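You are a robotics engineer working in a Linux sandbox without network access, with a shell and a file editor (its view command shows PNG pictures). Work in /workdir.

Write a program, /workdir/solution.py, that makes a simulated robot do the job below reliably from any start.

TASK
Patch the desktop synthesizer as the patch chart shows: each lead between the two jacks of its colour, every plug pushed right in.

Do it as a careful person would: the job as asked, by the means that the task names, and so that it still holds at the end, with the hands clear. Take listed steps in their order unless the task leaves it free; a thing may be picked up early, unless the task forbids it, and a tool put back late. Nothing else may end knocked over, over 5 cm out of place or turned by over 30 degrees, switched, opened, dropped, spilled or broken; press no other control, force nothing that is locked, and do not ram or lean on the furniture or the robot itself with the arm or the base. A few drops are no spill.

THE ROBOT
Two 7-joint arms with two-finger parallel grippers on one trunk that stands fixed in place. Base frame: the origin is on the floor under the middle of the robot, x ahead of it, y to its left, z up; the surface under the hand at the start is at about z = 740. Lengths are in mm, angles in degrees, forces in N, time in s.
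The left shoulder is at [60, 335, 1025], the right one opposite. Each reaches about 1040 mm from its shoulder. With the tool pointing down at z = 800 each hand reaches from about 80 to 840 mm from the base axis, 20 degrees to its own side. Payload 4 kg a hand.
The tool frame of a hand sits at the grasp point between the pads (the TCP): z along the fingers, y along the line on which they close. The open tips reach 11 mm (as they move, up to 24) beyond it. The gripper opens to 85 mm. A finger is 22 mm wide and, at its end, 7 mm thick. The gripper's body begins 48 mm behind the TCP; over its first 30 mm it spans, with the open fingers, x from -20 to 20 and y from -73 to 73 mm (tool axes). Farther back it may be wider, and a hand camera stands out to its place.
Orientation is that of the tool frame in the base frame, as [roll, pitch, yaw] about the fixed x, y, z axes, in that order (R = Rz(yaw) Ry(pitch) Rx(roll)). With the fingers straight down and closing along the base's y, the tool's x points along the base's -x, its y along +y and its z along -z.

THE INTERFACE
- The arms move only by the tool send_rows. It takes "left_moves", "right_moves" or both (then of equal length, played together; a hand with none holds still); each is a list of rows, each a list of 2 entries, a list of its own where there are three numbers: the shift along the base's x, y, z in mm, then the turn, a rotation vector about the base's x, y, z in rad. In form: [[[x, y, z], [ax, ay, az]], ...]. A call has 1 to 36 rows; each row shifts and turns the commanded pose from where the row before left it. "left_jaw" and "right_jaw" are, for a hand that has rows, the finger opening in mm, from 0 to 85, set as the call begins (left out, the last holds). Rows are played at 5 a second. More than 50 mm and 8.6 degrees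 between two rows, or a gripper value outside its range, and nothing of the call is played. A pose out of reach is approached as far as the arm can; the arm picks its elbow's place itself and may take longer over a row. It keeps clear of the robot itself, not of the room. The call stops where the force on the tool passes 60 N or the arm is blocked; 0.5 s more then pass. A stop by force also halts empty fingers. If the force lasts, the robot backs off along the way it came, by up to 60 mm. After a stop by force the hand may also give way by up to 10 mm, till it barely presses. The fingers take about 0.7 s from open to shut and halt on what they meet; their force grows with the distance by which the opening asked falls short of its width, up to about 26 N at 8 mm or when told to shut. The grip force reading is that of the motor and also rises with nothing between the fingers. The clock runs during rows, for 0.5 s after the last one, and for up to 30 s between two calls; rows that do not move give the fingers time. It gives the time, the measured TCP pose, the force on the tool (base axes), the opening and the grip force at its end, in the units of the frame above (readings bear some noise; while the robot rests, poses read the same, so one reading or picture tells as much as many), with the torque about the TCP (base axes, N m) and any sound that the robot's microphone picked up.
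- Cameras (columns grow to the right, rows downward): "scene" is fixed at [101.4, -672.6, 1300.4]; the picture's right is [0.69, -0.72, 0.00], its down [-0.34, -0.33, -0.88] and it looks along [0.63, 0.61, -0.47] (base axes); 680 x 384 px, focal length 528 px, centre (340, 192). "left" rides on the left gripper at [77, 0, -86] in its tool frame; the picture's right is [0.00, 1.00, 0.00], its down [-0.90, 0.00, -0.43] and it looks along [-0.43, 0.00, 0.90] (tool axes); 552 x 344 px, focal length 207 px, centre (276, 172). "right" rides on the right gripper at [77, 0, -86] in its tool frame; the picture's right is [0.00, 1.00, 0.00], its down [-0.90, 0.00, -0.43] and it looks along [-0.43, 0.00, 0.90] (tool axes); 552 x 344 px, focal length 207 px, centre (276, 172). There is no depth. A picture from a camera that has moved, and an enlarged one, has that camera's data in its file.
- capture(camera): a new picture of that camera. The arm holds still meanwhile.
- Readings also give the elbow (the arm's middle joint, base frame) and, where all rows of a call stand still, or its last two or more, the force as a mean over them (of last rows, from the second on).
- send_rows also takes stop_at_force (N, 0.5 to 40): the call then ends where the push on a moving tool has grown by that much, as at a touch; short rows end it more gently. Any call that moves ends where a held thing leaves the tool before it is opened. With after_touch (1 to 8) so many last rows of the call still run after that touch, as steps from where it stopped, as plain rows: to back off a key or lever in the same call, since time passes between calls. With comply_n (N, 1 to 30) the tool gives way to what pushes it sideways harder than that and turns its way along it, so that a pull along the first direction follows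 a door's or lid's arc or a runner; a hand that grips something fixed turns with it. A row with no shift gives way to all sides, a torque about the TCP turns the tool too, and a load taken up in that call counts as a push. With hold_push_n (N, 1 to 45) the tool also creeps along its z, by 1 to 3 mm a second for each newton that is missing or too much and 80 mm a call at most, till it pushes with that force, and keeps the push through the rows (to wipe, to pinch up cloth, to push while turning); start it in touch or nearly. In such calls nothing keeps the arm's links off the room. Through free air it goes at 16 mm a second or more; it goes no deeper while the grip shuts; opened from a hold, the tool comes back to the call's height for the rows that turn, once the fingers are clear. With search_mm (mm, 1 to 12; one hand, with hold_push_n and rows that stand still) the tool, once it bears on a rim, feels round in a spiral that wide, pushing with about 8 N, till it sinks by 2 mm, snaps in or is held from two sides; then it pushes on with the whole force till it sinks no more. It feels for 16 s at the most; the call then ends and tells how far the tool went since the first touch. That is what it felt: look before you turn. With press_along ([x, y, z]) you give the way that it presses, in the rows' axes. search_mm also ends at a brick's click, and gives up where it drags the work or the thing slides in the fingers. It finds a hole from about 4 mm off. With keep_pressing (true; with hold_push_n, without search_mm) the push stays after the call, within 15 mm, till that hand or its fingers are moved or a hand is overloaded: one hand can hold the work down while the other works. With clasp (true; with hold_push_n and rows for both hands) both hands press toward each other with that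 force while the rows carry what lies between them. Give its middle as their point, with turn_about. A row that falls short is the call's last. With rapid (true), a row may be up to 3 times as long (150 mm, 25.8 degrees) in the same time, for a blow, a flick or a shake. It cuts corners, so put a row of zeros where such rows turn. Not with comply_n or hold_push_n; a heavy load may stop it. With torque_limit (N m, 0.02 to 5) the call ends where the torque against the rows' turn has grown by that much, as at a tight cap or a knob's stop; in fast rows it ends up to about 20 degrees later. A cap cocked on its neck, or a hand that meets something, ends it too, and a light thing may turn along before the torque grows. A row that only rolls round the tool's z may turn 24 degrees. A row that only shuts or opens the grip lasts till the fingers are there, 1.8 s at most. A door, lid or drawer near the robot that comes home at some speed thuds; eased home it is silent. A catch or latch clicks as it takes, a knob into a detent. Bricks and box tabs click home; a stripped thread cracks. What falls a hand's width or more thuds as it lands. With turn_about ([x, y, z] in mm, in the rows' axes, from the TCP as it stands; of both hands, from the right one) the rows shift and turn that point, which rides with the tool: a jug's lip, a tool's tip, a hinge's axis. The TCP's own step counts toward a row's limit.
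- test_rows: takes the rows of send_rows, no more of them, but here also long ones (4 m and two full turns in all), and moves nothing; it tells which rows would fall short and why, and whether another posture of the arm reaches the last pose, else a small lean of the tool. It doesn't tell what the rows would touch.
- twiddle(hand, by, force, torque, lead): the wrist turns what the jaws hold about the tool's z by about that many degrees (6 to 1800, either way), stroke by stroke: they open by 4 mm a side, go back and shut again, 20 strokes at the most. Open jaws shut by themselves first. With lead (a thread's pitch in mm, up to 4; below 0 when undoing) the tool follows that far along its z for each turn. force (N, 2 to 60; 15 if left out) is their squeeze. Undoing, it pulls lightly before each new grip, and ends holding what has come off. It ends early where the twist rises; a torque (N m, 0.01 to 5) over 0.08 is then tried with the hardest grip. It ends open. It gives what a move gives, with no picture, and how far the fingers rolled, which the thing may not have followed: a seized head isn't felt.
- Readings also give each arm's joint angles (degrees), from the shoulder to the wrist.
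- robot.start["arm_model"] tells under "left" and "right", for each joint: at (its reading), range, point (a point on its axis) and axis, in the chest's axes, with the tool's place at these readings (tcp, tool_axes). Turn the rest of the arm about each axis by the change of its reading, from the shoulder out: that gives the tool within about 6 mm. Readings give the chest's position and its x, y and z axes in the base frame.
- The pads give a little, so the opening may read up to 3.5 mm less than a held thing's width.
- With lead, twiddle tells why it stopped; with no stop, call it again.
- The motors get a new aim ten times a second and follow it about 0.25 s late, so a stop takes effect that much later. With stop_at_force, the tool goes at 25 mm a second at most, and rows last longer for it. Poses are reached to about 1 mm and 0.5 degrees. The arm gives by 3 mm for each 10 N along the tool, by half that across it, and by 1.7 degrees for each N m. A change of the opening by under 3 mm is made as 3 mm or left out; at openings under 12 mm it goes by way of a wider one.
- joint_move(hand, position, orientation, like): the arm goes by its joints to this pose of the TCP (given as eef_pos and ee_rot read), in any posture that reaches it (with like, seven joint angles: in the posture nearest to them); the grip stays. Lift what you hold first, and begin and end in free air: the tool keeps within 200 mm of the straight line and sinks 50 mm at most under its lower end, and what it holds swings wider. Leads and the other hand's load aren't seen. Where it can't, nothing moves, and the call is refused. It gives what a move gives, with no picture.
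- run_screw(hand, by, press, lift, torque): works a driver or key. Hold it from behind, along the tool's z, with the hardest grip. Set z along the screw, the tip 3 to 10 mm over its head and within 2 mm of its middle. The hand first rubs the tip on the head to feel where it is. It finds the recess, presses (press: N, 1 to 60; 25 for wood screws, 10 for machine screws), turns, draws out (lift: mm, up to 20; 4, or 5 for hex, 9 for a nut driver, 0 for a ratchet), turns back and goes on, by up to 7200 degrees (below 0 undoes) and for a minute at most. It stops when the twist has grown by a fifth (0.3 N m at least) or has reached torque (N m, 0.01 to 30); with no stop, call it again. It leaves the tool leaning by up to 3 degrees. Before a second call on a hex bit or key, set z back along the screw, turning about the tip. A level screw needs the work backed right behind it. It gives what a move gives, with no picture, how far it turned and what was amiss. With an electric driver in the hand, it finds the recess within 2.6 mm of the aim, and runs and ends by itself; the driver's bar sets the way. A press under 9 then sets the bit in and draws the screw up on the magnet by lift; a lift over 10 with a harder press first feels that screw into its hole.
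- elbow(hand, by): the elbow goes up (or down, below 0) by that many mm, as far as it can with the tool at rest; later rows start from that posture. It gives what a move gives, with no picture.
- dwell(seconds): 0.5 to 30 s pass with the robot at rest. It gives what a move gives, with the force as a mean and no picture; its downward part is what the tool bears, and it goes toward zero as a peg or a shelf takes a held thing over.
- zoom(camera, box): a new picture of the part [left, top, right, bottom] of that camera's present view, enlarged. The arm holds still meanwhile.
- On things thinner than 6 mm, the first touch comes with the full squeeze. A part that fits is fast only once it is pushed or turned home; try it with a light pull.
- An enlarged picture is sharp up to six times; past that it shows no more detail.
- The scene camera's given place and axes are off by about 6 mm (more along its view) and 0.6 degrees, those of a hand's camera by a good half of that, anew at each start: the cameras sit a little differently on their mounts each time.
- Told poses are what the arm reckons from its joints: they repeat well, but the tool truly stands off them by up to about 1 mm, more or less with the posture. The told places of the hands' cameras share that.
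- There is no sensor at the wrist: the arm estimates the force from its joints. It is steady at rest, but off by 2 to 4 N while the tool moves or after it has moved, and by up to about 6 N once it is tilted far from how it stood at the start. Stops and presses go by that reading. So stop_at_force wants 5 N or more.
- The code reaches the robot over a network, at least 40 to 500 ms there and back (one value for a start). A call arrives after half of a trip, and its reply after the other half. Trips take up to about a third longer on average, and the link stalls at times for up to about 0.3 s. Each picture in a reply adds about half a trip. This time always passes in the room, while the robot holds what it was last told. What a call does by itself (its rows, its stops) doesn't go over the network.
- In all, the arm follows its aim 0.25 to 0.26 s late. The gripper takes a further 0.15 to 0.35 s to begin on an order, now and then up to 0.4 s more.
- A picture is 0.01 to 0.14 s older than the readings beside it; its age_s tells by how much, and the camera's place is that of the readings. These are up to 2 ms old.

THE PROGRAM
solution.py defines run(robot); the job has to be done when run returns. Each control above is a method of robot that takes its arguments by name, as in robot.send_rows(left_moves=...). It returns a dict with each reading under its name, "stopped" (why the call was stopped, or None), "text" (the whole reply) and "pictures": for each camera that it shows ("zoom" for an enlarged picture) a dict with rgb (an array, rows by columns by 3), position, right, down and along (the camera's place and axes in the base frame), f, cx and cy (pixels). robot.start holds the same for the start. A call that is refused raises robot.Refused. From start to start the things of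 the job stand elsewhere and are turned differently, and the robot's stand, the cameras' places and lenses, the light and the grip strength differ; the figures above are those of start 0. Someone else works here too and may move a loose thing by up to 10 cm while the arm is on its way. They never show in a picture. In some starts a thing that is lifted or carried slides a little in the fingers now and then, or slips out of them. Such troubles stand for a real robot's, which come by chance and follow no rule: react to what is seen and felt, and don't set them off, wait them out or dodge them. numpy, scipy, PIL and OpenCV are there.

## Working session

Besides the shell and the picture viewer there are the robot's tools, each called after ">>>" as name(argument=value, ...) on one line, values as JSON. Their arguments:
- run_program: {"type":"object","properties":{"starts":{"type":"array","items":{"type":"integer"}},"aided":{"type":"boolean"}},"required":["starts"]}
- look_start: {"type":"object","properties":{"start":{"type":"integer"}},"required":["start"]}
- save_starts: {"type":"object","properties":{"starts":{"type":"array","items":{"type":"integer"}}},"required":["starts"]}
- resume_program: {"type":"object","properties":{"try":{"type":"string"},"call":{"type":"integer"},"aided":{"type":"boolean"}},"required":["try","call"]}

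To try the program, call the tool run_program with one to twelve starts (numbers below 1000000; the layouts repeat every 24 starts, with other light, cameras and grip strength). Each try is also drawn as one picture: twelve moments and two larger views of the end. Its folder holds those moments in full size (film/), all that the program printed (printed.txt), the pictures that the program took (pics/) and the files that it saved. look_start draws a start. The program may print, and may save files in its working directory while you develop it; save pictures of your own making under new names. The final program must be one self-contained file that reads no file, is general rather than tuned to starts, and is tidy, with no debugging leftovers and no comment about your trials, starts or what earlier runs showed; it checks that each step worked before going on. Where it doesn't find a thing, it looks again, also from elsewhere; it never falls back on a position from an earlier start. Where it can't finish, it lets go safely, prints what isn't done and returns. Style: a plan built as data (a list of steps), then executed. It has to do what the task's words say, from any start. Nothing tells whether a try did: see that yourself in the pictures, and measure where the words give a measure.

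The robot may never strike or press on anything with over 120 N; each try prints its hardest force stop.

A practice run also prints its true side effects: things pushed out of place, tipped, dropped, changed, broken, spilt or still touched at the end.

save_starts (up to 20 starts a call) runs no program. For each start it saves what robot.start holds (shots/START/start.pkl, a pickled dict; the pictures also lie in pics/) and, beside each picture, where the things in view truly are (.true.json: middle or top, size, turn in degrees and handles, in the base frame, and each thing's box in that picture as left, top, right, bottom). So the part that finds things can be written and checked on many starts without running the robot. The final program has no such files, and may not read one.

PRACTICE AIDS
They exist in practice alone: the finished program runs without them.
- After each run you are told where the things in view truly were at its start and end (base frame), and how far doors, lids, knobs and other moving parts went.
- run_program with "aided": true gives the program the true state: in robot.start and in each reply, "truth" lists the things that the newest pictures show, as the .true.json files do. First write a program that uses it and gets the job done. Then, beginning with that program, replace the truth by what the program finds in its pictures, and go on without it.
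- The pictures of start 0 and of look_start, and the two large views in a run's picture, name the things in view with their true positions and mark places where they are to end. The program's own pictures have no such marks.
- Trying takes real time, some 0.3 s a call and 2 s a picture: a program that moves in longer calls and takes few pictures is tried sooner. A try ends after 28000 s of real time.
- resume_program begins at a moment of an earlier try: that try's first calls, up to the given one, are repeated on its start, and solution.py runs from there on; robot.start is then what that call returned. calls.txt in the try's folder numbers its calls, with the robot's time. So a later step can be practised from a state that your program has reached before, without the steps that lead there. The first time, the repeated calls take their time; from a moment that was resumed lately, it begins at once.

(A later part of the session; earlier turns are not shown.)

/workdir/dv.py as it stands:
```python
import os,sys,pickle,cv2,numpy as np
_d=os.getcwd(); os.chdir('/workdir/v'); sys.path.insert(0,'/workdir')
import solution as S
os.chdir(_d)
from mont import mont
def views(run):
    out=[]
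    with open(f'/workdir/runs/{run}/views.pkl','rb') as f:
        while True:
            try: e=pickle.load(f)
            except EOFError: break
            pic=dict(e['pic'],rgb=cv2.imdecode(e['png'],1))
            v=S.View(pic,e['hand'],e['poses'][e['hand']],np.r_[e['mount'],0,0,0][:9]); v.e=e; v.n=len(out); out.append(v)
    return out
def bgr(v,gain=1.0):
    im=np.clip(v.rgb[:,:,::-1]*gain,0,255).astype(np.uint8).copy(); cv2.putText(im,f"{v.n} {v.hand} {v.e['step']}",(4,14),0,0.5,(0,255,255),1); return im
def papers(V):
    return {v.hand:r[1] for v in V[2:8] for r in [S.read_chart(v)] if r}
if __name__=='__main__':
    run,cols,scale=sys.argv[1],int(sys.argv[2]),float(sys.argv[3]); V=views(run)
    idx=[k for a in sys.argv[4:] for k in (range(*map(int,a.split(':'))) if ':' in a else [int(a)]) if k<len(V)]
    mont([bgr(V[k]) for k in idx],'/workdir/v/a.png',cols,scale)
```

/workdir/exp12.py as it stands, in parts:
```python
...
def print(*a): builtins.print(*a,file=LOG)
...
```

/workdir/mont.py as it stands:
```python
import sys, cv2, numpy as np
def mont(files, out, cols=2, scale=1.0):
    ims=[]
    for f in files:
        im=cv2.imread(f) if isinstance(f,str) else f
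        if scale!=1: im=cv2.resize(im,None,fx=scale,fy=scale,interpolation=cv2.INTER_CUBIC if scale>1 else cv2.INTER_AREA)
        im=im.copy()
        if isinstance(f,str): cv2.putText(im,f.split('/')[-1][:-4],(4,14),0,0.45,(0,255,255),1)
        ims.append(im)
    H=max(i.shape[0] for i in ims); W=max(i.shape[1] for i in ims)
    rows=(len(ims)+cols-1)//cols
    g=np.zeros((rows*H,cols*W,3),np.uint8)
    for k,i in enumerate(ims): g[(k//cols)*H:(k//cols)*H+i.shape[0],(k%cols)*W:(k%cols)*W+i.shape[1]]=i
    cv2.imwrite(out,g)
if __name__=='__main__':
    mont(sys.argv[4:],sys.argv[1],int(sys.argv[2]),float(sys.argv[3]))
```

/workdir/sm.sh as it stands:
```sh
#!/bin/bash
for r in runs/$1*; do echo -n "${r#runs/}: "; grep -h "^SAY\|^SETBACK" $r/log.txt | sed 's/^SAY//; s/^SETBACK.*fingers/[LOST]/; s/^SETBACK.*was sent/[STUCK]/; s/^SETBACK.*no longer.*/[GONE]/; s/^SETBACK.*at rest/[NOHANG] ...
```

>>> run_program(starts=[170,194,218,242,150,174,198,137,160,162,163,164])

```text
start 170: the program ran to its end; ended at 725 s after 359 calls; force stops 0; side effects: none; picture: runs/050_start170/film.png
truly, at the start (base frame, mm): red synth lead middle [651.0, -215.0, 756.0]; red patch plug middle [635.0, -106.0, 760.0], turned 180.0 degrees; red patch plug middle [673.0, -107.0, 760.0], turned -2.0 degrees; blue synth lead middle [748.0, 475.0, 756.0]; blue patch plug middle [726.0, 368.0, 760.0], turned 176.0 degrees; blue patch plug middle [764.0, 367.0, 760.0], turned 0.0 degrees; yellow synth lead middle [803.0, -219.0, 756.0]; yellow patch plug middle [787.0, -110.0, 760.0], turned 180.0 degrees; yellow patch plug middle [825.0, -112.0, 760.0], turned -3.0 degrees; green synth lead middle [596.0, 480.0, 756.0]; green patch plug middle [574.0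, 372.0, 760.0], turned 176.0 degrees; green patch plug middle [612.0, 371.0, 760.0], turned 1.0 degrees; orange synth lead middle [824.0, 473.0, 756.0]; orange patch plug middle [802.0, 365.0, 760.0], turned 177.0 degrees; orange patch plug middle [840.0, 364.0, 760.0], turned 0.0 degrees; purple synth lead middle [727.0, -217.0, 756.0]
truly, at the end (base frame, mm): red synth lead middle [699.0, 138.0, 829.0]; red patch plug middle [686.0, 78.0, 809.0], turned 21.0 degrees; red patch plug middle [642.0, 220.0, 809.0], turned -179.0 degrees; blue synth lead middle [702.0, 72.0, 836.0]; blue patch plug middle [684.0, 8.0, 809.0], turned -142.0 degrees; blue patch plug middle [638.0, 80.0, 809.0], turned -28.0 degrees; yellow synth lead middle [709.0, 209.0, 831.0]; yellow patch plug middle [690.0, 218.0, 809.0], turned 12.0 degrees; yellow patch plug middle [643.0, 255.0, 809.0], turned -173.0 degrees; green synth lead middle [718.0, 232.0, 855.0]; green patch plug middle [688.0, 148.0, 809.0], turned -177.0 degrees; green patch plug middle [644.0, 290.0, 809.0], turned -22.0 degrees; orange synth lead middle [708.0, 120.0, 858.0]; orange patch plug middle [640.0, 150.0, 809.0], turned -11.0 degrees; orange patch plug middle [685.0, 43.0, 809.0], turned 177.0 degrees; purple synth lead middle [697.0, 34.0, 830.0]
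All leads are patched.

start 194: the program ran to its end; ended at 781 s after 394 calls; force stops 0; side effects: none; picture: runs/050_start194/film.png
truly, at the start (base frame, mm): red synth lead middle [651.0, -215.0, 756.0]; red patch plug middle [635.0, -106.0, 760.0], turned 180.0 degrees; red patch plug middle [673.0, -107.0, 760.0], turned -2.0 degrees; blue synth lead middle [748.0, 475.0, 756.0]; blue patch plug middle [726.0, 368.0, 760.0], turned 176.0 degrees; blue patch plug middle [764.0, 367.0, 760.0], turned 0.0 degrees; yellow synth lead middle [803.0, -219.0, 756.0]; yellow patch plug middle [787.0, -110.0, 760.0], turned 180.0 degrees; yellow patch plug middle [825.0, -112.0, 760.0], turned -3.0 degrees; green synth lead middle [596.0, 480.0, 756.0]; green patch plug middle [574.0, 372.0, 760.0], turned 176.0 degrees; green patch plug middle [612.0, 371.0, 760.0], turned 1.0 degrees; orange synth lead middle [824.0, 473.0, 756.0]; orange patch plug middle [802.0, 365.0, 760.0], turned 177.0 degrees; orange patch plug middle [840.0, 364.0, 760.0], turned 0.0 degrees; purple synth lead middle [727.0, -217.0, 756.0]
truly, at the end (base frame, mm): red synth lead middle [693.0, 142.0, 835.0]; red patch plug middle [686.0, 78.0, 809.0], turned 19.0 degrees; red patch plug middle [642.0, 220.0, 809.0], turned -179.0 degrees; blue synth lead middle [709.0, 72.0, 855.0]; blue patch plug middle [684.0, 8.0, 809.0], turned -139.0 degrees; blue patch plug middle [638.0, 80.0, 809.0], turned -41.0 degrees; yellow synth lead middle [702.0, 209.0, 833.0]; yellow patch plug middle [690.0, 218.0, 809.0], turned 18.0 degrees; yellow patch plug middle [643.0, 255.0, 809.0], turned 161.0 degrees; green synth lead middle [698.0, 228.0, 851.0]; green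 patch plug middle [688.0, 148.0, 809.0], turned -163.0 degrees; green patch plug middle [644.0, 290.0, 809.0], turned -23.0 degrees; orange synth lead middle [710.0, 116.0, 854.0]; orange patch plug middle [640.0, 150.0, 809.0], turned -42.0 degrees; orange patch plug middle [685.0, 43.0, 809.0], turned -180.0 degrees; purple synth lead middle [691.0, 34.0, 828.0]
Setback: the hanging white plug was not seen at rest
Setback: the hanging white plug was not seen at rest
Setback: the hanging white plug was not seen at rest
Setback: the hanging white plug was not seen at rest
Setback: the hanging white plug was not seen at rest
Setback: the hanging white plug was not seen at rest
Not done: white

start 218: the program ran to its end; ended at 698 s after 346 calls; force stops 0; side effects: none; picture: runs/050_start218/film.png
truly, at the start (base frame, mm): red synth lead middle [651.0, -214.0, 756.0]; red patch plug middle [635.0, -106.0, 760.0], turned 180.0 degrees; red patch plug middle [673.0, -107.0, 760.0], turned -2.0 degrees; blue synth lead middle [748.0, 476.0, 756.0]; blue patch plug middle [726.0, 368.0, 760.0], turned 176.0 degrees; blue patch plug middle [763.0, 367.0, 760.0], turned 0.0 degrees; yellow synth lead middle [803.0, -219.0, 756.0]; yellow patch plug middle [787.0, -110.0, 760.0], turned 180.0 degrees; yellow patch plug middle [825.0, -111.0, 760.0], turned -2.0 degrees; green synth lead middle [596.0, 480.0, 756.0]; green patch plug middle [574.0, 372.0, 760.0], turned 176.0 degrees; green patch plug middle [611.0, 371.0, 760.0], turned 1.0 degrees; orange synth lead middle [824.0, 473.0, 756.0]; orange patch plug middle [802.0, 366.0, 760.0], turned 177.0 degrees; orange patch plug middle [839.0, 365.0, 760.0], turned 0.0 degrees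; purple synth lead middle [727.0, -217.0, 756.0]
truly, at the end (base frame, mm): red synth lead middle [697.0, 141.0, 832.0]; red patch plug middle [686.0, 78.0, 809.0], turned 17.0 degrees; red patch plug middle [642.0, 220.0, 809.0], turned -177.0 degrees; blue synth lead middle [696.0, 69.0, 839.0]; blue patch plug middle [684.0, 8.0, 809.0], turned -161.0 degrees; blue patch plug middle [638.0, 80.0, 809.0], turned -21.0 degrees; yellow synth lead middle [705.0, 207.0, 825.0]; yellow patch plug middle [690.0, 219.0, 809.0], turned -2.0 degrees; yellow patch plug middle [643.0, 255.0, 809.0], turned 178.0 degrees; green synth lead middle [719.0, 231.0, 859.0]; green patch plug middle [688.0, 149.0, 809.0], turned 179.0 degrees; green patch plug middle [644.0, 290.0, 809.0], turned -18.0 degrees; orange synth lead middle [709.0, 121.0, 857.0]; orange patch plug middle [640.0, 150.0, 809.0], turned -40.0 degrees; orange patch plug middle [685.0, 44.0, 809.0], turned 168.0 degrees; purple synth lead middle [695.0, 36.0, 830.0]
All leads are patched.

start 242: the program ran to its end; ended at 883 s after 387 calls; force stops 0; side effects: none; picture: runs/050_start242/film.png
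truly, at the start (base frame, mm): red synth lead middle [651.0, -215.0, 756.0]; red patch plug middle [635.0, -106.0, 760.0], turned 180.0 degrees; red patch plug middle [673.0, -107.0, 760.0], turned -2.0 degrees; blue synth lead middle [748.0, 475.0, 756.0]; blue patch plug middle [726.0, 368.0, 760.0], turned 176.0 degrees; blue patch plug middle [764.0, 367.0, 760.0], turned 0.0 degrees; yellow synth lead middle [803.0, -219.0, 756.0]; yellow patch plug middle [787.0, -110.0, 760.0], turned 180.0 degrees; yellow patch plug middle [825.0, -112.0, 760.0], turned -3.0 degrees; green synth lead middle [596.0, 480.0, 756.0]; green patch plug middle [574.0, 372.0, 760.0], turned 176.0 degrees; green patch plug middle [612.0, 371.0, 760.0], turned 1.0 degrees; orange synth lead middle [824.0, 473.0, 756.0]; orange patch plug middle [802.0, 365.0, 760.0], turned 177.0 degrees; orange patch plug middle [840.0, 364.0, 760.0], turned 0.0 degrees; purple synth lead middle [727.0, -217.0, 756.0]
truly, at the end (base frame, mm): red synth lead middle [694.0, 144.0, 832.0]; red patch plug middle [686.0, 78.0, 809.0], turned 18.0 degrees; red patch plug middle [642.0, 220.0, 809.0], turned -178.0 degrees; blue synth lead middle [709.0, 70.0, 858.0]; blue patch plug middle [684.0, 8.0, 809.0], turned -142.0 degrees; blue patch plug middle [638.0, 80.0, 810.0], turned -42.0 degrees; yellow synth lead middle [706.0, 208.0, 827.0]; yellow patch plug middle [690.0, 218.0, 809.0], turned 21.0 degrees; yellow patch plug middle [643.0, 255.0, 809.0], turned 174.0 degrees; green synth lead middle [718.0, 232.0, 857.0]; green patch plug middle [688.0, 148.0, 809.0], turned -179.0 degrees; green patch plug middle [644.0, 290.0, 809.0], turned -25.0 degrees; orange synth lead middle [707.0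, 111.0, 857.0]; orange patch plug middle [640.0, 149.0, 809.0], turned -42.0 degrees; orange patch plug middle [685.0, 43.0, 809.0], turned -139.0 degrees; purple synth lead middle [697.0, 34.0, 830.0]
Setback: the red plug did not go into its jack
All leads are patched.

start 150: the program ran to its end; ended at 613 s after 324 calls; force stops 0; side effects: none; picture: runs/050_start150/film.png
truly, at the start (base frame, mm): red synth lead middle [661.0, -271.0, 756.0]; red patch plug middle [641.0, -163.0, 760.0], turned -178.0 degrees; red patch plug middle [679.0, -163.0, 760.0], turned 0.0 degrees; blue synth lead middle [731.0, 422.0, 756.0]; blue patch plug middle [713.0, 313.0, 760.0], turned 178.0 degrees; blue patch plug middle [751.0, 314.0, 760.0], turned 2.0 degrees; yellow synth lead middle [813.0, -270.0, 756.0]; yellow patch plug middle [793.0, -162.0, 760.0], turned -178.0 degrees; yellow patch plug middle [831.0, -162.0, 760.0], turned 0.0 degrees; green synth lead middle [579.0, 421.0, 756.0]; green patch plug middle [561.0, 312.0, 760.0], turned 178.0 degrees; green patch plug middle [599.0, 312.0, 760.0], turned 3.0 degrees; orange synth lead middle [807.0, 422.0, 756.0]; orange patch plug middle [789.0, 314.0, 760.0], turned 179.0 degrees; orange patch plug middle [827.0, 314.0, 760.0], turned 3.0 degrees; purple synth lead middle [737.0, -271.0, 756.0]
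truly, at the end (base frame, mm): red synth lead middle [690.0, 86.0, 832.0]; red patch plug middle [685.0, 23.0, 810.0], turned 2.0 degrees; red patch plug middle [636.0, 162.0, 809.0], turned -175.0 degrees; blue synth lead middle [684.0, 22.0, 853.0]; blue patch plug middle [685.0, -48.0, 809.0], turned -157.0 degrees; blue patch plug middle [637.0, 22.0, 809.0], turned -19.0 degrees; yellow synth lead middle [709.0, 174.0, 834.0]; yellow patch plug middle [684.0, 163.0, 809.0], turned 39.0 degrees; yellow patch plug middle [636.0, 197.0, 809.0], turned -178.0 degrees; green synth lead middle [712.0, 174.0, 873.0]; green patch plug middle [684.0, 93.0, 809.0], turned -180.0 degrees; green patch plug middle [635.0, 232.0, 809.0], turned -15.0 degrees; orange synth lead middle [707.0, 66.0, 866.0]; orange patch plug middle [636.0, 92.0, 809.0], turned -22.0 degrees; orange patch plug middle [685.0, -12.0, 809.0], turned -167.0 degrees; purple synth lead middle [692.0, -25.0, 829.0]
All leads are patched.

start 174: the program ran to its end; ended at 809 s after 352 calls; force stops 0; side effects: none; picture: runs/050_start174/film.png
truly, at the start (base frame, mm): red synth lead middle [661.0, -271.0, 756.0]; red patch plug middle [642.0, -163.0, 760.0], turned -178.0 degrees; red patch plug middle [679.0, -163.0, 760.0], turned 0.0 degrees; blue synth lead middle [731.0, 422.0, 756.0]; blue patch plug middle [713.0, 314.0, 760.0], turned 178.0 degrees; blue patch plug middle [751.0, 314.0, 760.0], turned 2.0 degrees; yellow synth lead middle [814.0, -270.0, 756.0]; yellow patch plug middle [794.0, -162.0, 760.0], turned -178.0 degrees; yellow patch plug middle [831.0, -161.0, 760.0], turned 0.0 degrees; green synth lead middle [579.0, 421.0, 756.0];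 green patch plug middle [561.0, 312.0, 760.0], turned 178.0 degrees; green patch plug middle [599.0, 313.0, 760.0], turned 3.0 degrees; orange synth lead middle [807.0, 423.0, 756.0]; orange patch plug middle [789.0, 314.0, 760.0], turned 179.0 degrees; orange patch plug middle [827.0, 315.0, 760.0], turned 3.0 degrees; purple synth lead middle [738.0, -270.0, 756.0]
truly, at the end (base frame, mm): red synth lead middle [699.0, 80.0, 834.0]; red patch plug middle [685.0, 23.0, 809.0], turned 20.0 degrees; red patch plug middle [636.0, 162.0, 809.0], turned -178.0 degrees; blue synth lead middle [709.0, 16.0, 856.0]; blue patch plug middle [686.0, -47.0, 809.0], turned -148.0 degrees; blue patch plug middle [637.0, 22.0, 809.0], turned -41.0 degrees; yellow synth lead middle [688.0, 145.0, 823.0]; yellow patch plug middle [684.0, 163.0, 810.0], turned -5.0 degrees; yellow patch plug middle [635.0, 197.0, 809.0], turned 177.0 degrees; green synth lead middle [711.0, 179.0, 856.0]; green patch plug middle [684.0, 93.0, 809.0], turned -172.0 degrees; green patch plug middle [635.0, 232.0, 809.0], turned -23.0 degrees; orange synth lead middle [705.0, 57.0, 855.0]; orange patch plug middle [636.0, 92.0, 809.0], turned -44.0 degrees; orange patch plug middle [685.0, -12.0, 809.0], turned -141.0 degrees; purple synth lead middle [698.0, -19.0, 832.0]
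All leads are patched.

start 198: the program ran to its end; ended at 964 s after 479 calls; force stops 0; side effects: none; picture: runs/050_start198/film.png
truly, at the start (base frame, mm): red synth lead middle [661.0, -271.0, 756.0]; red patch plug middle [641.0, -163.0, 760.0], turned -178.0 degrees; red patch plug middle [679.0, -163.0, 760.0], turned 0.0 degrees; blue synth lead middle [731.0, 422.0, 756.0]; blue patch plug middle [713.0, 313.0, 760.0], turned 178.0 degrees; yellow synth lead middle [813.0, -270.0, 756.0]; yellow patch plug middle [793.0, -162.0, 760.0], turned -178.0 degrees; yellow patch plug middle [831.0, -162.0, 760.0], turned 0.0 degrees; green synth lead middle [579.0, 421.0, 756.0]; green patch plug middle [561.0, 312.0, 760.0], turned 178.0 degrees; green patch plug middle [599.0, 312.0, 760.0], turned 3.0 degrees; orange synth lead middle [807.0, 422.0, 756.0]; orange patch plug middle [789.0, 314.0, 760.0], turned 179.0 degrees; orange patch plug middle [827.0, 314.0, 760.0], turned 3.0 degrees; purple synth lead middle [737.0, -271.0, 756.0]; purple patch plug middle [717.0, -163.0, 760.0], turned -178.0 degrees
truly, at the end (base frame, mm): red synth lead middle [659.0, 80.0, 830.0]; red patch plug middle [650.0, 26.0, 809.0], turned -10.0 degrees; red patch plug middle [621.0, 171.0, 809.0], turned 133.0 degrees; blue synth lead middle [614.0, 37.0, 858.0]; blue patch plug middle [641.0, -43.0, 809.0], turned 172.0 degrees; blue patch plug middle [602.0, 32.0, 809.0], turned -140.0 degrees; yellow synth lead middle [683.0, 151.0, 829.0]; yellow patch plug middle [668.0, 165.0, 809.0], turned -3.0 degrees; yellow patch plug middle [625.0, 206.0, 809.0], turned 175.0 degrees; green synth lead middle [693.0, 172.0, 881.0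]; green patch plug middle [659.0, 96.0, 809.0], turned 172.0 degrees; green patch plug middle [630.0, 241.0, 809.0], turned -49.0 degrees; orange synth lead middle [677.0, 59.0, 853.0]; orange patch plug middle [611.0, 102.0, 809.0], turned -49.0 degrees; orange patch plug middle [645.0, -9.0, 809.0], turned -177.0 degrees; purple synth lead middle [646.0, -9.0, 824.0]
Setback: the blue plug did not go into its jack
All leads are patched.

start 137: the program ran to its end; ended at 1178 s after 482 calls; force stops 0; side effects: none; picture: runs/050_start137/film.png
truly, at the start (base frame, mm): red synth lead middle [643.0, -230.0, 756.0]; red patch plug middle [628.0, -121.0, 760.0], turned 179.0 degrees; red patch plug middle [666.0, -122.0, 760.0], turned -3.0 degrees; blue synth lead middle [744.0, 460.0, 756.0]; blue patch plug middle [721.0, 352.0, 760.0], turned 176.0 degrees; blue patch plug middle [759.0, 351.0, 760.0], turned -1.0 degrees; yellow synth lead middle [795.0, -235.0, 756.0]; yellow patch plug middle [780.0, -126.0, 760.0], turned 179.0 degrees; yellow patch plug middle [818.0, -128.0, 760.0], turned -3.0 degrees; green synth lead middle [592.0, 465.0, 756.0]; green patch plug middle [569.0, 358.0, 760.0], turned 175.0 degrees; green patch plug middle [607.0, 356.0, 760.0], turned 0.0 degrees; orange synth lead middle [820.0, 457.0, 756.0]; orange patch plug middle [797.0, 350.0, 760.0], turned 176.0 degrees; orange patch plug middle [835.0, 348.0, 760.0], turned 0.0 degrees; purple synth lead middle [719.0, -232.0, 756.0]
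truly, at the end (base frame, mm): red synth lead middle [695.0, 126.0, 840.0]; red patch plug middle [680.0, 63.0, 809.0], turned 21.0 degrees; red patch plug middle [638.0, 204.0, 809.0], turned -177.0 degrees; blue synth lead middle [704.0, 49.0, 879.0]; blue patch plug middle [677.0, -7.0, 809.0], turned -154.0 degrees; blue patch plug middle [632.0, 65.0, 809.0], turned -23.0 degrees; yellow synth lead middle [704.0, 191.0, 828.0]; yellow patch plug middle [685.0, 203.0, 809.0], turned -6.0 degrees; yellow patch plug middle [639.0, 239.0, 809.0], turned -176.0 degrees; green synth lead middle [706.0, 222.0, 848.0]; green patch plug middle [640.0, 274.0, 809.0], turned -17.0 degrees; green patch plug middle [683.0, 133.0, 809.0], turned -178.0 degrees; orange synth lead middle [890.0, 434.0, 745.0]; orange patch plug middle [819.0, 604.0, 746.0], turned 12.0 degrees; orange patch plug middle [974.0, 265.0, 749.0], turned 51.0 degrees; purple synth lead middle [689.0, 22.0, 831.0]
Setback: the hanging white plug was not seen at rest
Setback: the hanging white plug was not seen at rest
Setback: the hanging white plug was not seen at rest
Setback: the hanging white plug was not seen at rest
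Setback: the hanging white plug was not seen at rest
Setback: the hanging white plug was not seen at rest
Setback: the orange plug is no longer where it was seen
Setback: a orange plug is not in the fingers
Setback: the orange plug is no longer where it was seen
Setback: the orange plug is no longer where it was seen
Setback: the orange plug is no longer where it was seen
Setback: the orange plug is no longer where it was seen
Setback: the pink plug is no longer where it was seen
Setback: the pink plug is no longer where it was seen
Setback: the pink plug is no longer where it was seen
Setback: the pink plug is no longer where it was seen
Setback: the pink plug is no longer where it was seen
Setback: the pink plug is no longer where it was seen
Not done: white, orange, pink

start 160: the program crashed; ended at 624 s after 298 calls; force stops 0; side effects: patch green a on the floor; patch green b on the floor; patch pink a on the floor; patch pink b on the floor; picture: runs/050_start160/film.png
truly, at the start (base frame, mm): red synth lead middle [662.0, -332.0, 756.0]; red patch plug middle [643.0, -223.0, 760.0], turned -179.0 degrees; red patch plug middle [681.0, -223.0, 760.0], turned -1.0 degrees; blue synth lead middle [738.0, 361.0, 756.0]; blue patch plug middle [719.0, 253.0, 760.0], turned 178.0 degrees; blue patch plug middle [757.0, 253.0, 760.0], turned 1.0 degrees; yellow synth lead middle [814.0, -332.0, 756.0]; yellow patch plug middle [795.0, -223.0, 760.0], turned -179.0 degrees; yellow patch plug middle [833.0, -223.0, 760.0], turned -1.0 degrees; green synth lead middle [586.0, 361.0, 756.0]; green patch plug middle [567.0, 253.0, 760.0], turned 177.0 degrees; green patch plug middle [605.0, 253.0, 760.0], turned 2.0 degrees; orange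 synth lead middle [814.0, 361.0, 756.0]; orange patch plug middle [795.0, 253.0, 760.0], turned 178.0 degrees; orange patch plug middle [833.0, 253.0, 760.0], turned 2.0 degrees; purple synth lead middle [738.0, -332.0, 756.0]
truly, at the end (base frame, mm): red synth lead middle [694.0, 19.0, 838.0]; red patch plug middle [688.0, -38.0, 809.0], turned 19.0 degrees; red patch plug middle [640.0, 102.0, 809.0], turned -178.0 degrees; blue synth lead middle [695.0, 371.0, 755.0]; blue patch plug middle [798.0, 231.0, 760.0], turned 41.0 degrees; blue patch plug middle [657.0, 540.0, 746.0], turned -130.0 degrees; yellow synth lead middle [695.0, 84.0, 832.0]; yellow patch plug middle [688.0, 102.0, 809.0], turned 33.0 degrees; yellow patch plug middle [640.0, 137.0, 809.0], turned 144.0 degrees; green synth lead middle [1272.0, 78.0, 5.0]; green patch plug middle [1266.0, -112.0, 6.0], turned 9.0 degrees; green patch plug middle [1273.0, 269.0, 6.0], turned -10.0 degrees; orange synth lead middle [528.0, 430.0, 700.0]; orange patch plug middle [502.0, 419.0, 539.0], turned 101.0 degrees; orange patch plug middle [650.0, 502.0, 747.0], turned 140.0 degrees; purple synth lead middle [699.0, -79.0, 828.0]
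Setback: the red plug did not go into its jack
Setback: the green plug is no longer where it was seen
Setback: the pink plug is no longer where it was seen
Setback: the blue plug is no longer where it was seen
Setback: the orange plug is no longer where it was seen
Setback: the green lead was not found
Setback: the green lead was not found
Setback: the orange plug is no longer where it was seen
Traceback (most recent call last):
  File "solution.py", line 1199, in run
    if execute(job, plan):
       ~~~~~~~^^^^^^^^^^^
  File "solution.py", line 1180, in execute
    checkpoint(job, [(action, *arguments)])  #dev
    ~~~~~~~~~~^^^^^^^^^^^^^^^^^^^^^^^^^^^^^
  File "solution.py", line 1243, in checkpoint
    if time.time() - _T0 > 3400: finish(); raise RuntimeError('dev time limit')
                                           ^^^^^^^^^^^^^^^^^^^^^^^^^^^^^^^^^^^^
RuntimeError: dev time limit

start 162: the program ran to its end; ended at 668 s after 321 calls; force stops 0; side effects: none; picture: runs/050_start162/film.png
truly, at the start (base frame, mm): red synth lead middle [664.0, -257.0, 756.0]; red patch plug middle [642.0, -149.0, 760.0], turned -177.0 degrees; red patch plug middle [680.0, -148.0, 760.0], turned 1.0 degrees; blue synth lead middle [720.0, 438.0, 756.0]; blue patch plug middle [704.0, 329.0, 760.0], turned 179.0 degrees; blue patch plug middle [742.0, 330.0, 760.0], turned 3.0 degrees; yellow synth lead middle [816.0, -253.0, 756.0]; yellow patch plug middle [794.0, -145.0, 760.0], turned -177.0 degrees; yellow patch plug middle [832.0, -144.0, 760.0], turned 1.0 degrees; green synth lead middle [568.0, 433.0, 756.0]; green patch plug middle [552.0, 324.0, 760.0], turned 179.0 degrees; green patch plug middle [590.0, 326.0, 760.0], turned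 4.0 degrees; orange synth lead middle [796.0, 440.0, 756.0]; orange patch plug middle [780.0, 331.0, 760.0], turned -180.0 degrees; orange patch plug middle [818.0, 332.0, 760.0], turned 4.0 degrees; purple synth lead middle [740.0, -255.0, 756.0]
truly, at the end (base frame, mm): red synth lead middle [686.0, 102.0, 836.0]; red patch plug middle [681.0, 37.0, 809.0], turned 19.0 degrees; red patch plug middle [629.0, 176.0, 809.0], turned -175.0 degrees; blue synth lead middle [692.0, 42.0, 846.0]; blue patch plug middle [683.0, -33.0, 809.0], turned -161.0 degrees; blue patch plug middle [633.0, 36.0, 809.0], turned -13.0 degrees; yellow synth lead middle [692.0, 161.0, 833.0]; yellow patch plug middle [677.0, 178.0, 809.0], turned 15.0 degrees; yellow patch plug middle [628.0, 211.0, 809.0], turned 163.0 degrees; green synth lead middle [705.0, 192.0, 861.0]; green patch plug middle [680.0, 107.0, 809.0], turned -178.0 degrees; green patch plug middle [627.0, 246.0, 809.0], turned -23.0 degrees; orange synth lead middle [702.0, 74.0, 856.0]; orange patch plug middle [631.0, 106.0, 809.0], turned -39.0 degrees; orange patch plug middle [682.0, 2.0, 810.0], turned 179.0 degrees; purple synth lead middle [689.0, -12.0, 830.0]
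All leads are patched.

start 163: the program ran to its end; ended at 706 s after 364 calls; force stops 0; side effects: none; picture: runs/050_start163/film.png
truly, at the start (base frame, mm): red synth lead middle [656.0, -316.0, 756.0]; red patch plug middle [640.0, -207.0, 760.0], turned 180.0 degrees; red patch plug middle [678.0, -208.0, 760.0], turned -3.0 degrees; blue synth lead middle [754.0, 374.0, 756.0]; yellow synth lead middle [808.0, -321.0, 756.0]; yellow patch plug middle [792.0, -212.0, 760.0], turned 179.0 degrees; yellow patch plug middle [830.0, -213.0, 760.0], turned -3.0 degrees; green synth lead middle [603.0, 379.0, 756.0]; green patch plug middle [580.0, 271.0, 760.0], turned 176.0 degrees; green patch plug middle [618.0, 270.0, 760.0], turned 1.0 degrees; orange synth lead middle [830.0, 372.0, 756.0]; purple synth lead middle [732.0, -318.0, 756.0]; purple patch plug middle [716.0, -209.0, 760.0], turned 179.0 degrees; purple patch plug middle [754.0, -211.0, 760.0], turned -3.0 degrees; white synth lead middle [580.0, -313.0, 756.0]; white patch plug middle [565.0, -204.0, 760.0], turned 179.0 degrees
truly, at the end (base frame, mm): red synth lead middle [698.0, 43.0, 836.0]; red patch plug middle [691.0, -23.0, 809.0], turned 20.0 degrees; red patch plug middle [648.0, 119.0, 809.0], turned -169.0 degrees; blue synth lead middle [703.0, -26.0, 833.0]; blue patch plug middle [689.0, -93.0, 809.0], turned -159.0 degrees; blue patch plug middle [643.0, -21.0, 809.0], turned -20.0 degrees; yellow synth lead middle [713.0, 107.0, 830.0]; yellow patch plug middle [696.0, 117.0, 809.0], turned 18.0 degrees; yellow patch plug middle [649.0, 154.0, 809.0], turned -178.0 degrees; green synth lead middle [725.0, 132.0, 857.0]; green patch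 plug middle [694.0, 47.0, 809.0], turned -179.0 degrees; green patch plug middle [650.0, 189.0, 809.0], turned -19.0 degrees; orange synth lead middle [712.0, 19.0, 856.0]; orange patch plug middle [646.0, 49.0, 809.0], turned -24.0 degrees; orange patch plug middle [691.0, -58.0, 809.0], turned -137.0 degrees; purple synth lead middle [702.0, -65.0, 831.0]
All leads are patched.

start 164: the program ran to its end; ended at 712 s after 353 calls; force stops 0; side effects: none; picture: runs/050_start164/film.png
truly, at the start (base frame, mm): red synth lead middle [668.0, -327.0, 756.0]; red patch plug middle [644.0, -220.0, 760.0], turned -176.0 degrees; red patch plug middle [682.0, -218.0, 760.0], turned 2.0 degrees; blue synth lead middle [712.0, 369.0, 756.0]; blue patch plug middle [698.0, 259.0, 760.0], turned -180.0 degrees; blue patch plug middle [736.0, 261.0, 760.0], turned 4.0 degrees; yellow synth lead middle [820.0, -320.0, 756.0]; yellow patch plug middle [796.0, -212.0, 760.0], turned -176.0 degrees; yellow patch plug middle [834.0, -211.0, 760.0], turned 2.0 degrees; green synth lead middle [560.0, 361.0, 756.0]; green patch plug middle [546.0, 252.0, 760.0], turned -180.0 degrees; green patch plug middle [584.0, 254.0, 760.0], turned 5.0 degrees; orange synth lead middle [788.0, 372.0, 756.0]; orange patch plug middle [774.0, 263.0, 760.0], turned -179.0 degrees; orange patch plug middle [812.0, 265.0, 760.0], turned 5.0 degrees; purple synth lead middle [744.0, -323.0, 756.0]
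truly, at the end (base frame, mm): red synth lead middle [681.0, 27.0, 828.0]; red patch plug middle [680.0, -32.0, 810.0], turned -3.0 degrees; red patch plug middle [626.0, 106.0, 809.0], turned 166.0 degrees; blue synth lead middle [693.0, -44.0, 842.0]; blue patch plug middle [684.0, -102.0, 809.0], turned 178.0 degrees; blue patch plug middle [633.0, -34.0, 809.0], turned -19.0 degrees; yellow synth lead middle [689.0, 95.0, 827.0]; yellow patch plug middle [674.0, 108.0, 809.0], turned 3.0 degrees; yellow patch plug middle [624.0, 140.0, 809.0], turned -179.0 degrees; green synth lead middle [702.0, 124.0, 857.0]; green patch plug middle [677.0, 38.0, 809.0], turned -177.0 degrees; green patch plug middle [623.0, 175.0, 809.0], turned -20.0 degrees; orange synth lead middle [700.0, 14.0, 859.0]; orange patch plug middle [629.0, 35.0, 809.0], turned 2.0 degrees; orange patch plug middle [682.0, -67.0, 809.0], turned -167.0 degrees; purple synth lead middle [689.0, -81.0, 828.0]
All leads are patched.
```

```bash
cd /workdir; ./sm.sh 050 1150
```

```text
050_start137:  yel 8 pS1 h0.4 yer 11 px5 pS3 h2.0 RE px0 px2 h2.7 AGAIN -18 0 POP yer 9 pS2 h-0.4 pul 0 s 9 pS4 h-0.1 pur 11 pS2 h-0.5 rel 1 s 8 pS3 h0.3 rer 11 pS2 h-0.6 [NOHANG] [NOHANG] [NOHANG] [NOHANG] [NOHANG] [NOHANG] grl 9 pS0 h-0.1 grr 9 pS10 h-0.4 bll 11 pS3 h-0.5 blr 9 pS2 h-0.2 [GONE] [LOST] [GONE] [GONE] [GONE] [GONE] [GONE] [GONE] [GONE] [GONE] [GONE] [GONE] 

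050_start150:  yel 4 s 10 pS5 h-0.1 yer 9 pS9 h-0.7 pul 7 pS1 h-0.2 pur 10 pS4 h-0.5 rel 1 s 8 pS1 h-0.2 rer 10 pS11 h0.3 whr 10 pS4 h-0.6 whl 6 pS-5 h-0.3 grl 9 pS2 h-0.5 grr 2 s 9 pS5 h-0.5 pir 8 pS4 h-0.3 pil 2 s 10 px7 pS2 h0.3 bll 11 pS0 h-0.6 blr 8 pS3 h-0.3 orl 8 pS2 h-0.2 orr 8 pS2 h-0.3 

050_start160:  yel 10 pS3 h0.4 yer 10 pS10 h-0.4 pul 9 pS5 h0.5 pur 11 pS8 h-0.6 rel 1 s 5 rel 5 px7 THUD px0 h? AGAIN -18 0 rel 16 px0 px1 h? AGAIN 20 0 rel 16 px1 px0 h? AGAIN -10 -13 THUD rel 17 px1 px1 h? AGAIN -10 13 rel 15 px1 px0 h? [NOHOLE] rel 1 s 11 px12 pS3 h0.9 RE px1 px0 h0.8 rer 10 pS4 h-0.7 whr 12 pS9 h-0.3 whl 10 pS4 h-0.1 [GONE] [GONE] [GONE] [GONE] SETBACK the green lead was not found SETBACK the green lead was not found [GONE] 

050_start162:  yel 9 pS0 h0.0 yer 9 pS2 h-0.2 pul 8 pS2 h-0.2 pur 9 pS0 h-0.4 rel 9 pS3 h-0.3 rer 9 pS1 h-0.4 whr 10 pS2 h0.0 whl 8 pS1 h0.0 grl 10 pS0 h-0.5 grr 8 pS0 h-0.2 pir 8 pS0 h-0.1 pil 1 s 9 pS3 h0.1 bll 9 pS-1 h-0.7 blr 7 pS-3 h-0.3 orl 9 pS1 h-0.6 orr 8 px4 pS-1 h0.2 

050_start163:  yel 1 s 9 pS4 h0.1 yer 10 pS6 h-0.1 pul -1 s 9 pS3 h-0.2 pur 10 pS6 h-0.2 rel 8 pS2 h-0.3 rer 10 pS9 h-0.5 whr 9 pS-1 h-0.2 whl 0 s 9 pS4 h0.3 grl 2 s 10 pS1 h-0.3 grr 8 pS-1 h-0.5 pir 2 s 9 pS0 h-0.3 pil 0 s 9 pS3 h0.5 bll 1 s 11 pS3 h-0.5 blr 8 pS0 h-0.5 orl 6 pS1 h0.0 orr 8 px3 pS-2 h2.7 RE px-3 px-3 h2.1 AGAIN -18 0 POP orr 2 s 9 pS2 h2.1 RE px-1 px-3 h2.2 AGAIN 20 0 POP orr 0 s 6 pS-2 h0.0 

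050_start164:  yel 8 pS2 h0.4 yer 9 pS10 h0.1 pul 1 s 9 pS-1 h-0.1 pur 11 pS10 h-0.3 rel 8 pS1 h0.2 rer 11 pS3 h0.0 whr 3 s 11 px9 pS4 h-0.5 whl 8 pS0 h0.4 grl 11 pS0 h0.0 grr 8 pS3 h-1.0 pir 8 pS3 h-0.4 pil 1 s 8 pS2 h0.3 bll 11 pS6 h0.1 blr 9 pS4 h-0.5 orl 2 s 10 pS2 h-0.3 orr 8 pS1 h-1.4 RESEAT 12 h1.8 RE px4 px4 h-0.7 RESEAT 17 h-1.2 

050_start170:  yel 9 pS4 h0.4 yer 3 s 10 pS0 h0.3 pul 9 pS5 h0.2 pur 3 s 12 pS-2 h-0.4 rel 9 pS5 h0.1 rer 3 s 11 pS-1 h-0.3 whr 3 s 10 pS-2 h0.2 whl 10 pS2 h0.3 grl 11 pS4 h0.2 grr 9 pS6 h0.1 pir 9 pS0 h0.1 pil 4 s 12 pS12 h0.3 CAUGHT 32 bll 10 pS5 h0.2 blr 9 pS0 h-0.4 orl 6 pS5 h0.4 orr 8 pS-1 h1.6 RE px-2 px-2 h? AGAIN -18 0 POP orr 9 px2 pS-4 h-0.4 RESEAT 17 h-0.1 

050_start174:  yel 9 pS4 h0.0 yer 8 px2 pS0 h2.7 RE px1 px-2 h3.4 AGAIN -18 0 POP yer 10 pS0 h0.2 pul 8 pS2 h0.0 pur 10 pS0 h-0.1 rel 9 pS0 h-0.2 rer 9 pS1 h-0.1 whr 9 pS0 h0.0 whl 0 s 9 pS2 h0.0 grl 3 s 11 pS5 h-0.5 grr 8 pS1 h-0.6 pir 8 pS0 h0.2 pil 1 s 9 px7 px4 h6.8 h6.8 RE pS0 h0.0 bll 2 s 11 px9 pS0 h-0.4 blr 7 pS1 h0.0 orl 9 pS1 h-0.1 orr 9 pS0 h-0.4 

050_start194:  yel 1 s 10 pS0 h-0.2 yer 10 pS10 h-0.2 pul 1 s 10 pS2 h-0.4 pur 10 px7 pS2 h-0.5 rel 9 pS0 h-0.1 rer 10 pS11 h-0.5 [NOHANG] [NOHANG] [NOHANG] [NOHANG] [NOHANG] [NOHANG] grl 10 pS-1 h-0.1 grr 9 pS3 h-0.5 pir 10 pS3 h-0.4 pil 3 s 12 px7 pS2 h0.9 RE px-1 px-2 h0.2 bll 0 s 9 pS0 h-0.2 blr 1 s 9 pS4 h-0.2 orl 6 pS0 h-0.1 orr 10 pS4 h-0.3 

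050_start198:  yel 9 pS4 h-0.4 yer 8 px5 pS-2 h1.9 RE px2 px0 h0.9 pul 9 pS3 h-0.3 pur 7 pS-5 h-0.4 rel 0 s 10 pS4 h-0.5 rer 10 pS1 h-0.5 whr 10 pS10 h-0.3 whl 9 pS5 h-0.4 grl 10 pS3 h-0.5 grr 7 pS2 h-0.2 pir 9 pS2 h0.2 pil 9 pS4 h0.2 bll 0 s 4 bll 4 s 6 px4 px2 h? AGAIN -18 0 bll 16 px9 px6 h8.5 AGAIN 20 0 bll 15 px12 px12 h? AGAIN -10 -13 bll 15 px12 px12 h9.4 AGAIN -10 13 bll 15 px12 px12 h? [NOHOLE] bll 8 pS4 h-0.7 blr 9 pS2 h-0.2 orl 9 pS1 h-0.4 orr 8 pS0 h-0.2 CAUGHT 75 CAUGHT 80 CAUGHT 73 CAUGHT 70 POP SYNTH [-28. 1.] -7.9 RESEAT 12 h? RE px4 px4 h-0.1 UNPLUG 13 POP pir -2 s 4 pir 2 s 13 pS4 h-0.1 pil 7 pS1 h-0.4 

050_start218:  yel 9 pS1 h0.0 yer 10 pS12 h1.6 RE px4 px4 h2.2 AGAIN -18 0 POP yer 8 pS6 h-0.6 pul 1 s 10 pS2 h-0.5 pur 11 pS7 h-0.8 rel 10 pS3 h-0.6 rer 9 px2 pS-5 h-0.7 whr 10 pS6 h-0.8 whl 10 pS1 h-0.5 grl 3 s 10 pS0 h0.0 grr 8 pS3 h-0.7 CAUGHT 83 pir 9 pS2 h-0.6 pil 3 s 10 pS1 h-0.2 bll 11 pS-1 h-0.4 blr 6 px3 pS-5 h-0.8 orl 2 s 10 pS1 h-0.4 orr 4 s 10 px15 pS7 h-0.5 

050_start242:  yel 9 pS-4 h0.0 yer 9 pS2 h0.0 pul 10 pS1 h-0.2 pur 11 pS6 h-0.3 rel 0 s 6 px2 px-2 h? AGAIN -18 0 rel 17 px-2 px0 h? AGAIN 20 0 rel 16 px-2 px-1 h? AGAIN -10 -13 rel 16 px0 px0 h? AGAIN -10 13 rel 15 px0 px-2 h? [NOHOLE] rel 8 pS0 h-0.3 rer 10 pS1 h-0.2 whr 10 pS2 h-0.4 whl 10 pS1 h-0.2 grl 4 s 13 pS-1 h-0.1 grr 9 pS3 h-0.2 pir 10 pS1 h-0.1 pil 2 s 10 pS3 h0.0 bll 3 s 14 pS-2 h0.2 blr 9 pS10 h-0.2 orl 2 s 11 pS-1 h-0.3 orr 9 pS1 h-0.5 
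```

```bash
cd /workdir; awk '/===== plug_in red 2/,/SETBACK/' runs/050_start160/log.txt | cut -c1-150 | sed 's/ q \[.*//' | head -32; echo; awk '/===== plug_in red 2/,/SETBACK/' runs/050_start242/log.txt | cut -c1-250 | sed 's/ q \[.*//' | head -16
```

```text
===== plug_in red 2
call 112
   t 223.3 R 649.5 l [630.1, 106.3, 859.8] [-179.7, 36.3, 160.1] F [-0.8, -0.7, 1.4] w 10.8
   t 223.3 R 649.5 r [677.2, -71.7, 970.8] [179.7, 35.1, -160.0] F [0.5, 2.2, 2.9] w 11.5
  pic 43 left real 651
   t 226.0 R 661.3 l [629.9, 106.1, 848.4] [-179.7, 36.3, 160.1] F [-0.8, -2.4, 0.8] w 10.8
   !! stopped in row 9 (left hand): the force on the tool changed by as much as was asked; the commanded pose now lies on the row's line, as far along
SAY  rel 1
   t 243.3 R 746.9 l [631.2, 112.1, 843.6] [-179.8, 36.5, 160.0] F [-2.4, -1.7, 8.5] w 10.8
   !! None ['the left tool went since the first touch: [1.4, 6.2, -4.8]']
SAY s 5
   t 246.5 R 773.5 l [629.7, 105.3, 846.7] [-179.9, 36.0, 160.0] F [-0.6, -1.6, 0.9] w 10.8
   t 248.3 R 787.9 l [629.3, 105.7, 843.7] [-179.9, 36.3, 159.9] F [-1.3, -1.9, 2.3] w 10.8
   !! stopped in row 6 (left hand): the force on the tool changed by as much as was asked; the commanded pose now lies on the row's line, as far along
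SAY  rel 5
   t 250.3 R 807.6 l [630.9, 105.3, 840.3] [179.9, 36.2, 159.9] F [1.3, -2.6, 7.0] w 10.8
SAY px7
   t 252.3 R 830.2 l [629.1, 105.0, 836.5] [-180.0, 35.8, 159.9] F [-0.7, -3.4, -0.2] w 10.8
   !! None ['heard: thud, thud']
SAY THUD
SAY px0
   t 253.2 R 838.1 l [629.2, 106.0, 843.7] [-180.0, 35.8, 159.9] F [-1.2, -2.4, -0.3] w 10.8
  pic 44 left real 840
SAY h?
SAY AGAIN -18 0
   t 255.2 R 859.4 l [629.7, 104.5, 864.3] [-180.0, 35.8, 160.2] F [-1.7, -2.2, 0.7] w 10.8
   t 258.3 R 891.2 l [630.1, 106.1, 923.9] [-180.0, 36.2, 159.7] F [-1.6, -2.3, -0.2] w 10.8
   t 261.1 R 919.3 l [629.5, 105.4, 855.9] [180.0, 36.2, 160.4] F [-1.3, -1.1, 1.0] w 10.8
  pic 45 left real 921
   t 264.4 R 956.6 l [630.0, 106.2, 833.2] [-180.0, 36.2, 159.9] F [-1.5, -1.5, 0.4] w 10.8
SAY  rel 16
   t 266.4 R 978.7 l [629.6, 105.6, 826.6] [-180.0, 36.2, 159.9] F [-1.0, -3.1, 0.4] w 10.8

===== plug_in red 2
call 113
   t 254.7 R 692.7 l [630.7, 221.5, 859.0] [-180.0, 35.4, 160.1] F [1.4, 0.3, -2.7] w 10.6
   t 254.7 R 692.7 r [675.0, 46.7, 973.7] [179.6, 34.9, -160.2] F [-2.0, -0.3, 0.9] w 11.8
  pic 43 left real 695
   t 257.7 R 702.5 l [630.9, 221.7, 849.0] [-180.0, 35.4, 160.1] F [3.0, 0.3, -1.3] w 10.6
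   !! stopped in row 8 (left hand): the force on the tool changed by as much as was asked; the commanded pose now lies on the row's line, as far along as the tool got ["stopped in row 8 (left hand): the force on the tool changed by as much as was ask
SAY  rel 0
   t 275.2 R 777.2 l [636.2, 218.1, 843.1] [179.5, 35.5, 159.7] F [4.0, 2.4, 5.7] w 10.6
   !! None ['the left tool went since the first touch: [5.1, -3.5, -5.8]']
SAY s 6
   t 277.4 R 787.4 l [633.9, 215.6, 833.0] [-180.0, 35.3, 159.8] F [2.1, -1.1, 1.9] w 10.6
SAY px2
   t 279.7 R 798.4 l [634.4, 215.7, 832.5] [-179.9, 35.2, 159.9] F [3.0, -1.4, -2.5] w 10.6
SAY px-2
   t 280.8 R 802.9 l [634.8, 216.4, 839.5] [-179.8, 35.3, 159.9] F [3.5, 0.0, -0.8] w 10.6
```

```bash
cd /workdir; grep "^hanging white" runs/050_start194/log.txt | cut -c1-170 | head -6; python3 - <<'E'
from dv import *
V=views('050_start194'); print([v.n for v in V if v.e['step']=='catch white'][:10])
k=[v.n for v in V if v.e['step']=='catch white']
mont([bgr(V[i]) for i in (k[0],k[1],k[8],k[9],k[16],k[17])],'v/a.png',2,0.8)
E
```

```text
hanging white Plug(centre=array([571.15,  23.57, 930.59]), axis=array([ 0.01,  0.01, -1.  ]), score=0.3322332323948217) off [ 0.9  -7.33 -0.81]
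hanging white Plug(centre=array([571.48,  23.43, 930.51]), axis=array([ 0.01,  0.03, -1.  ]), score=0.30418380535366485) off [ 1.23 -7.47 -0.89]
hanging white Plug(centre=array([571.3 ,  23.6 , 930.53]), axis=array([ 0.02,  0.01, -1.  ]), score=0.34542918205740225) off [ 1.05 -7.3  -0.87]
hanging white Plug(centre=array([571.27,  23.72, 930.88]), axis=array([ 0.03,  0.03, -1.  ]), score=0.2901294930489354) off [ 1.02 -7.17 -0.52]
hanging white Plug(centre=array([584.38,   5.96, 921.25]), axis=array([-0.03,  0.03, -1.  ]), score=0.33173923642440784) off [ 13.73 -24.64  -9.75]
hanging white Plug(centre=array([584.39,   5.78, 921.21]), axis=array([-0.04,  0.02, -1.  ]), score=0.3489642231816956) off [ 13.74 -24.82  -9.79]
[48, 49, 50, 51, 52, 53, 54, 55, 56, 57]
```

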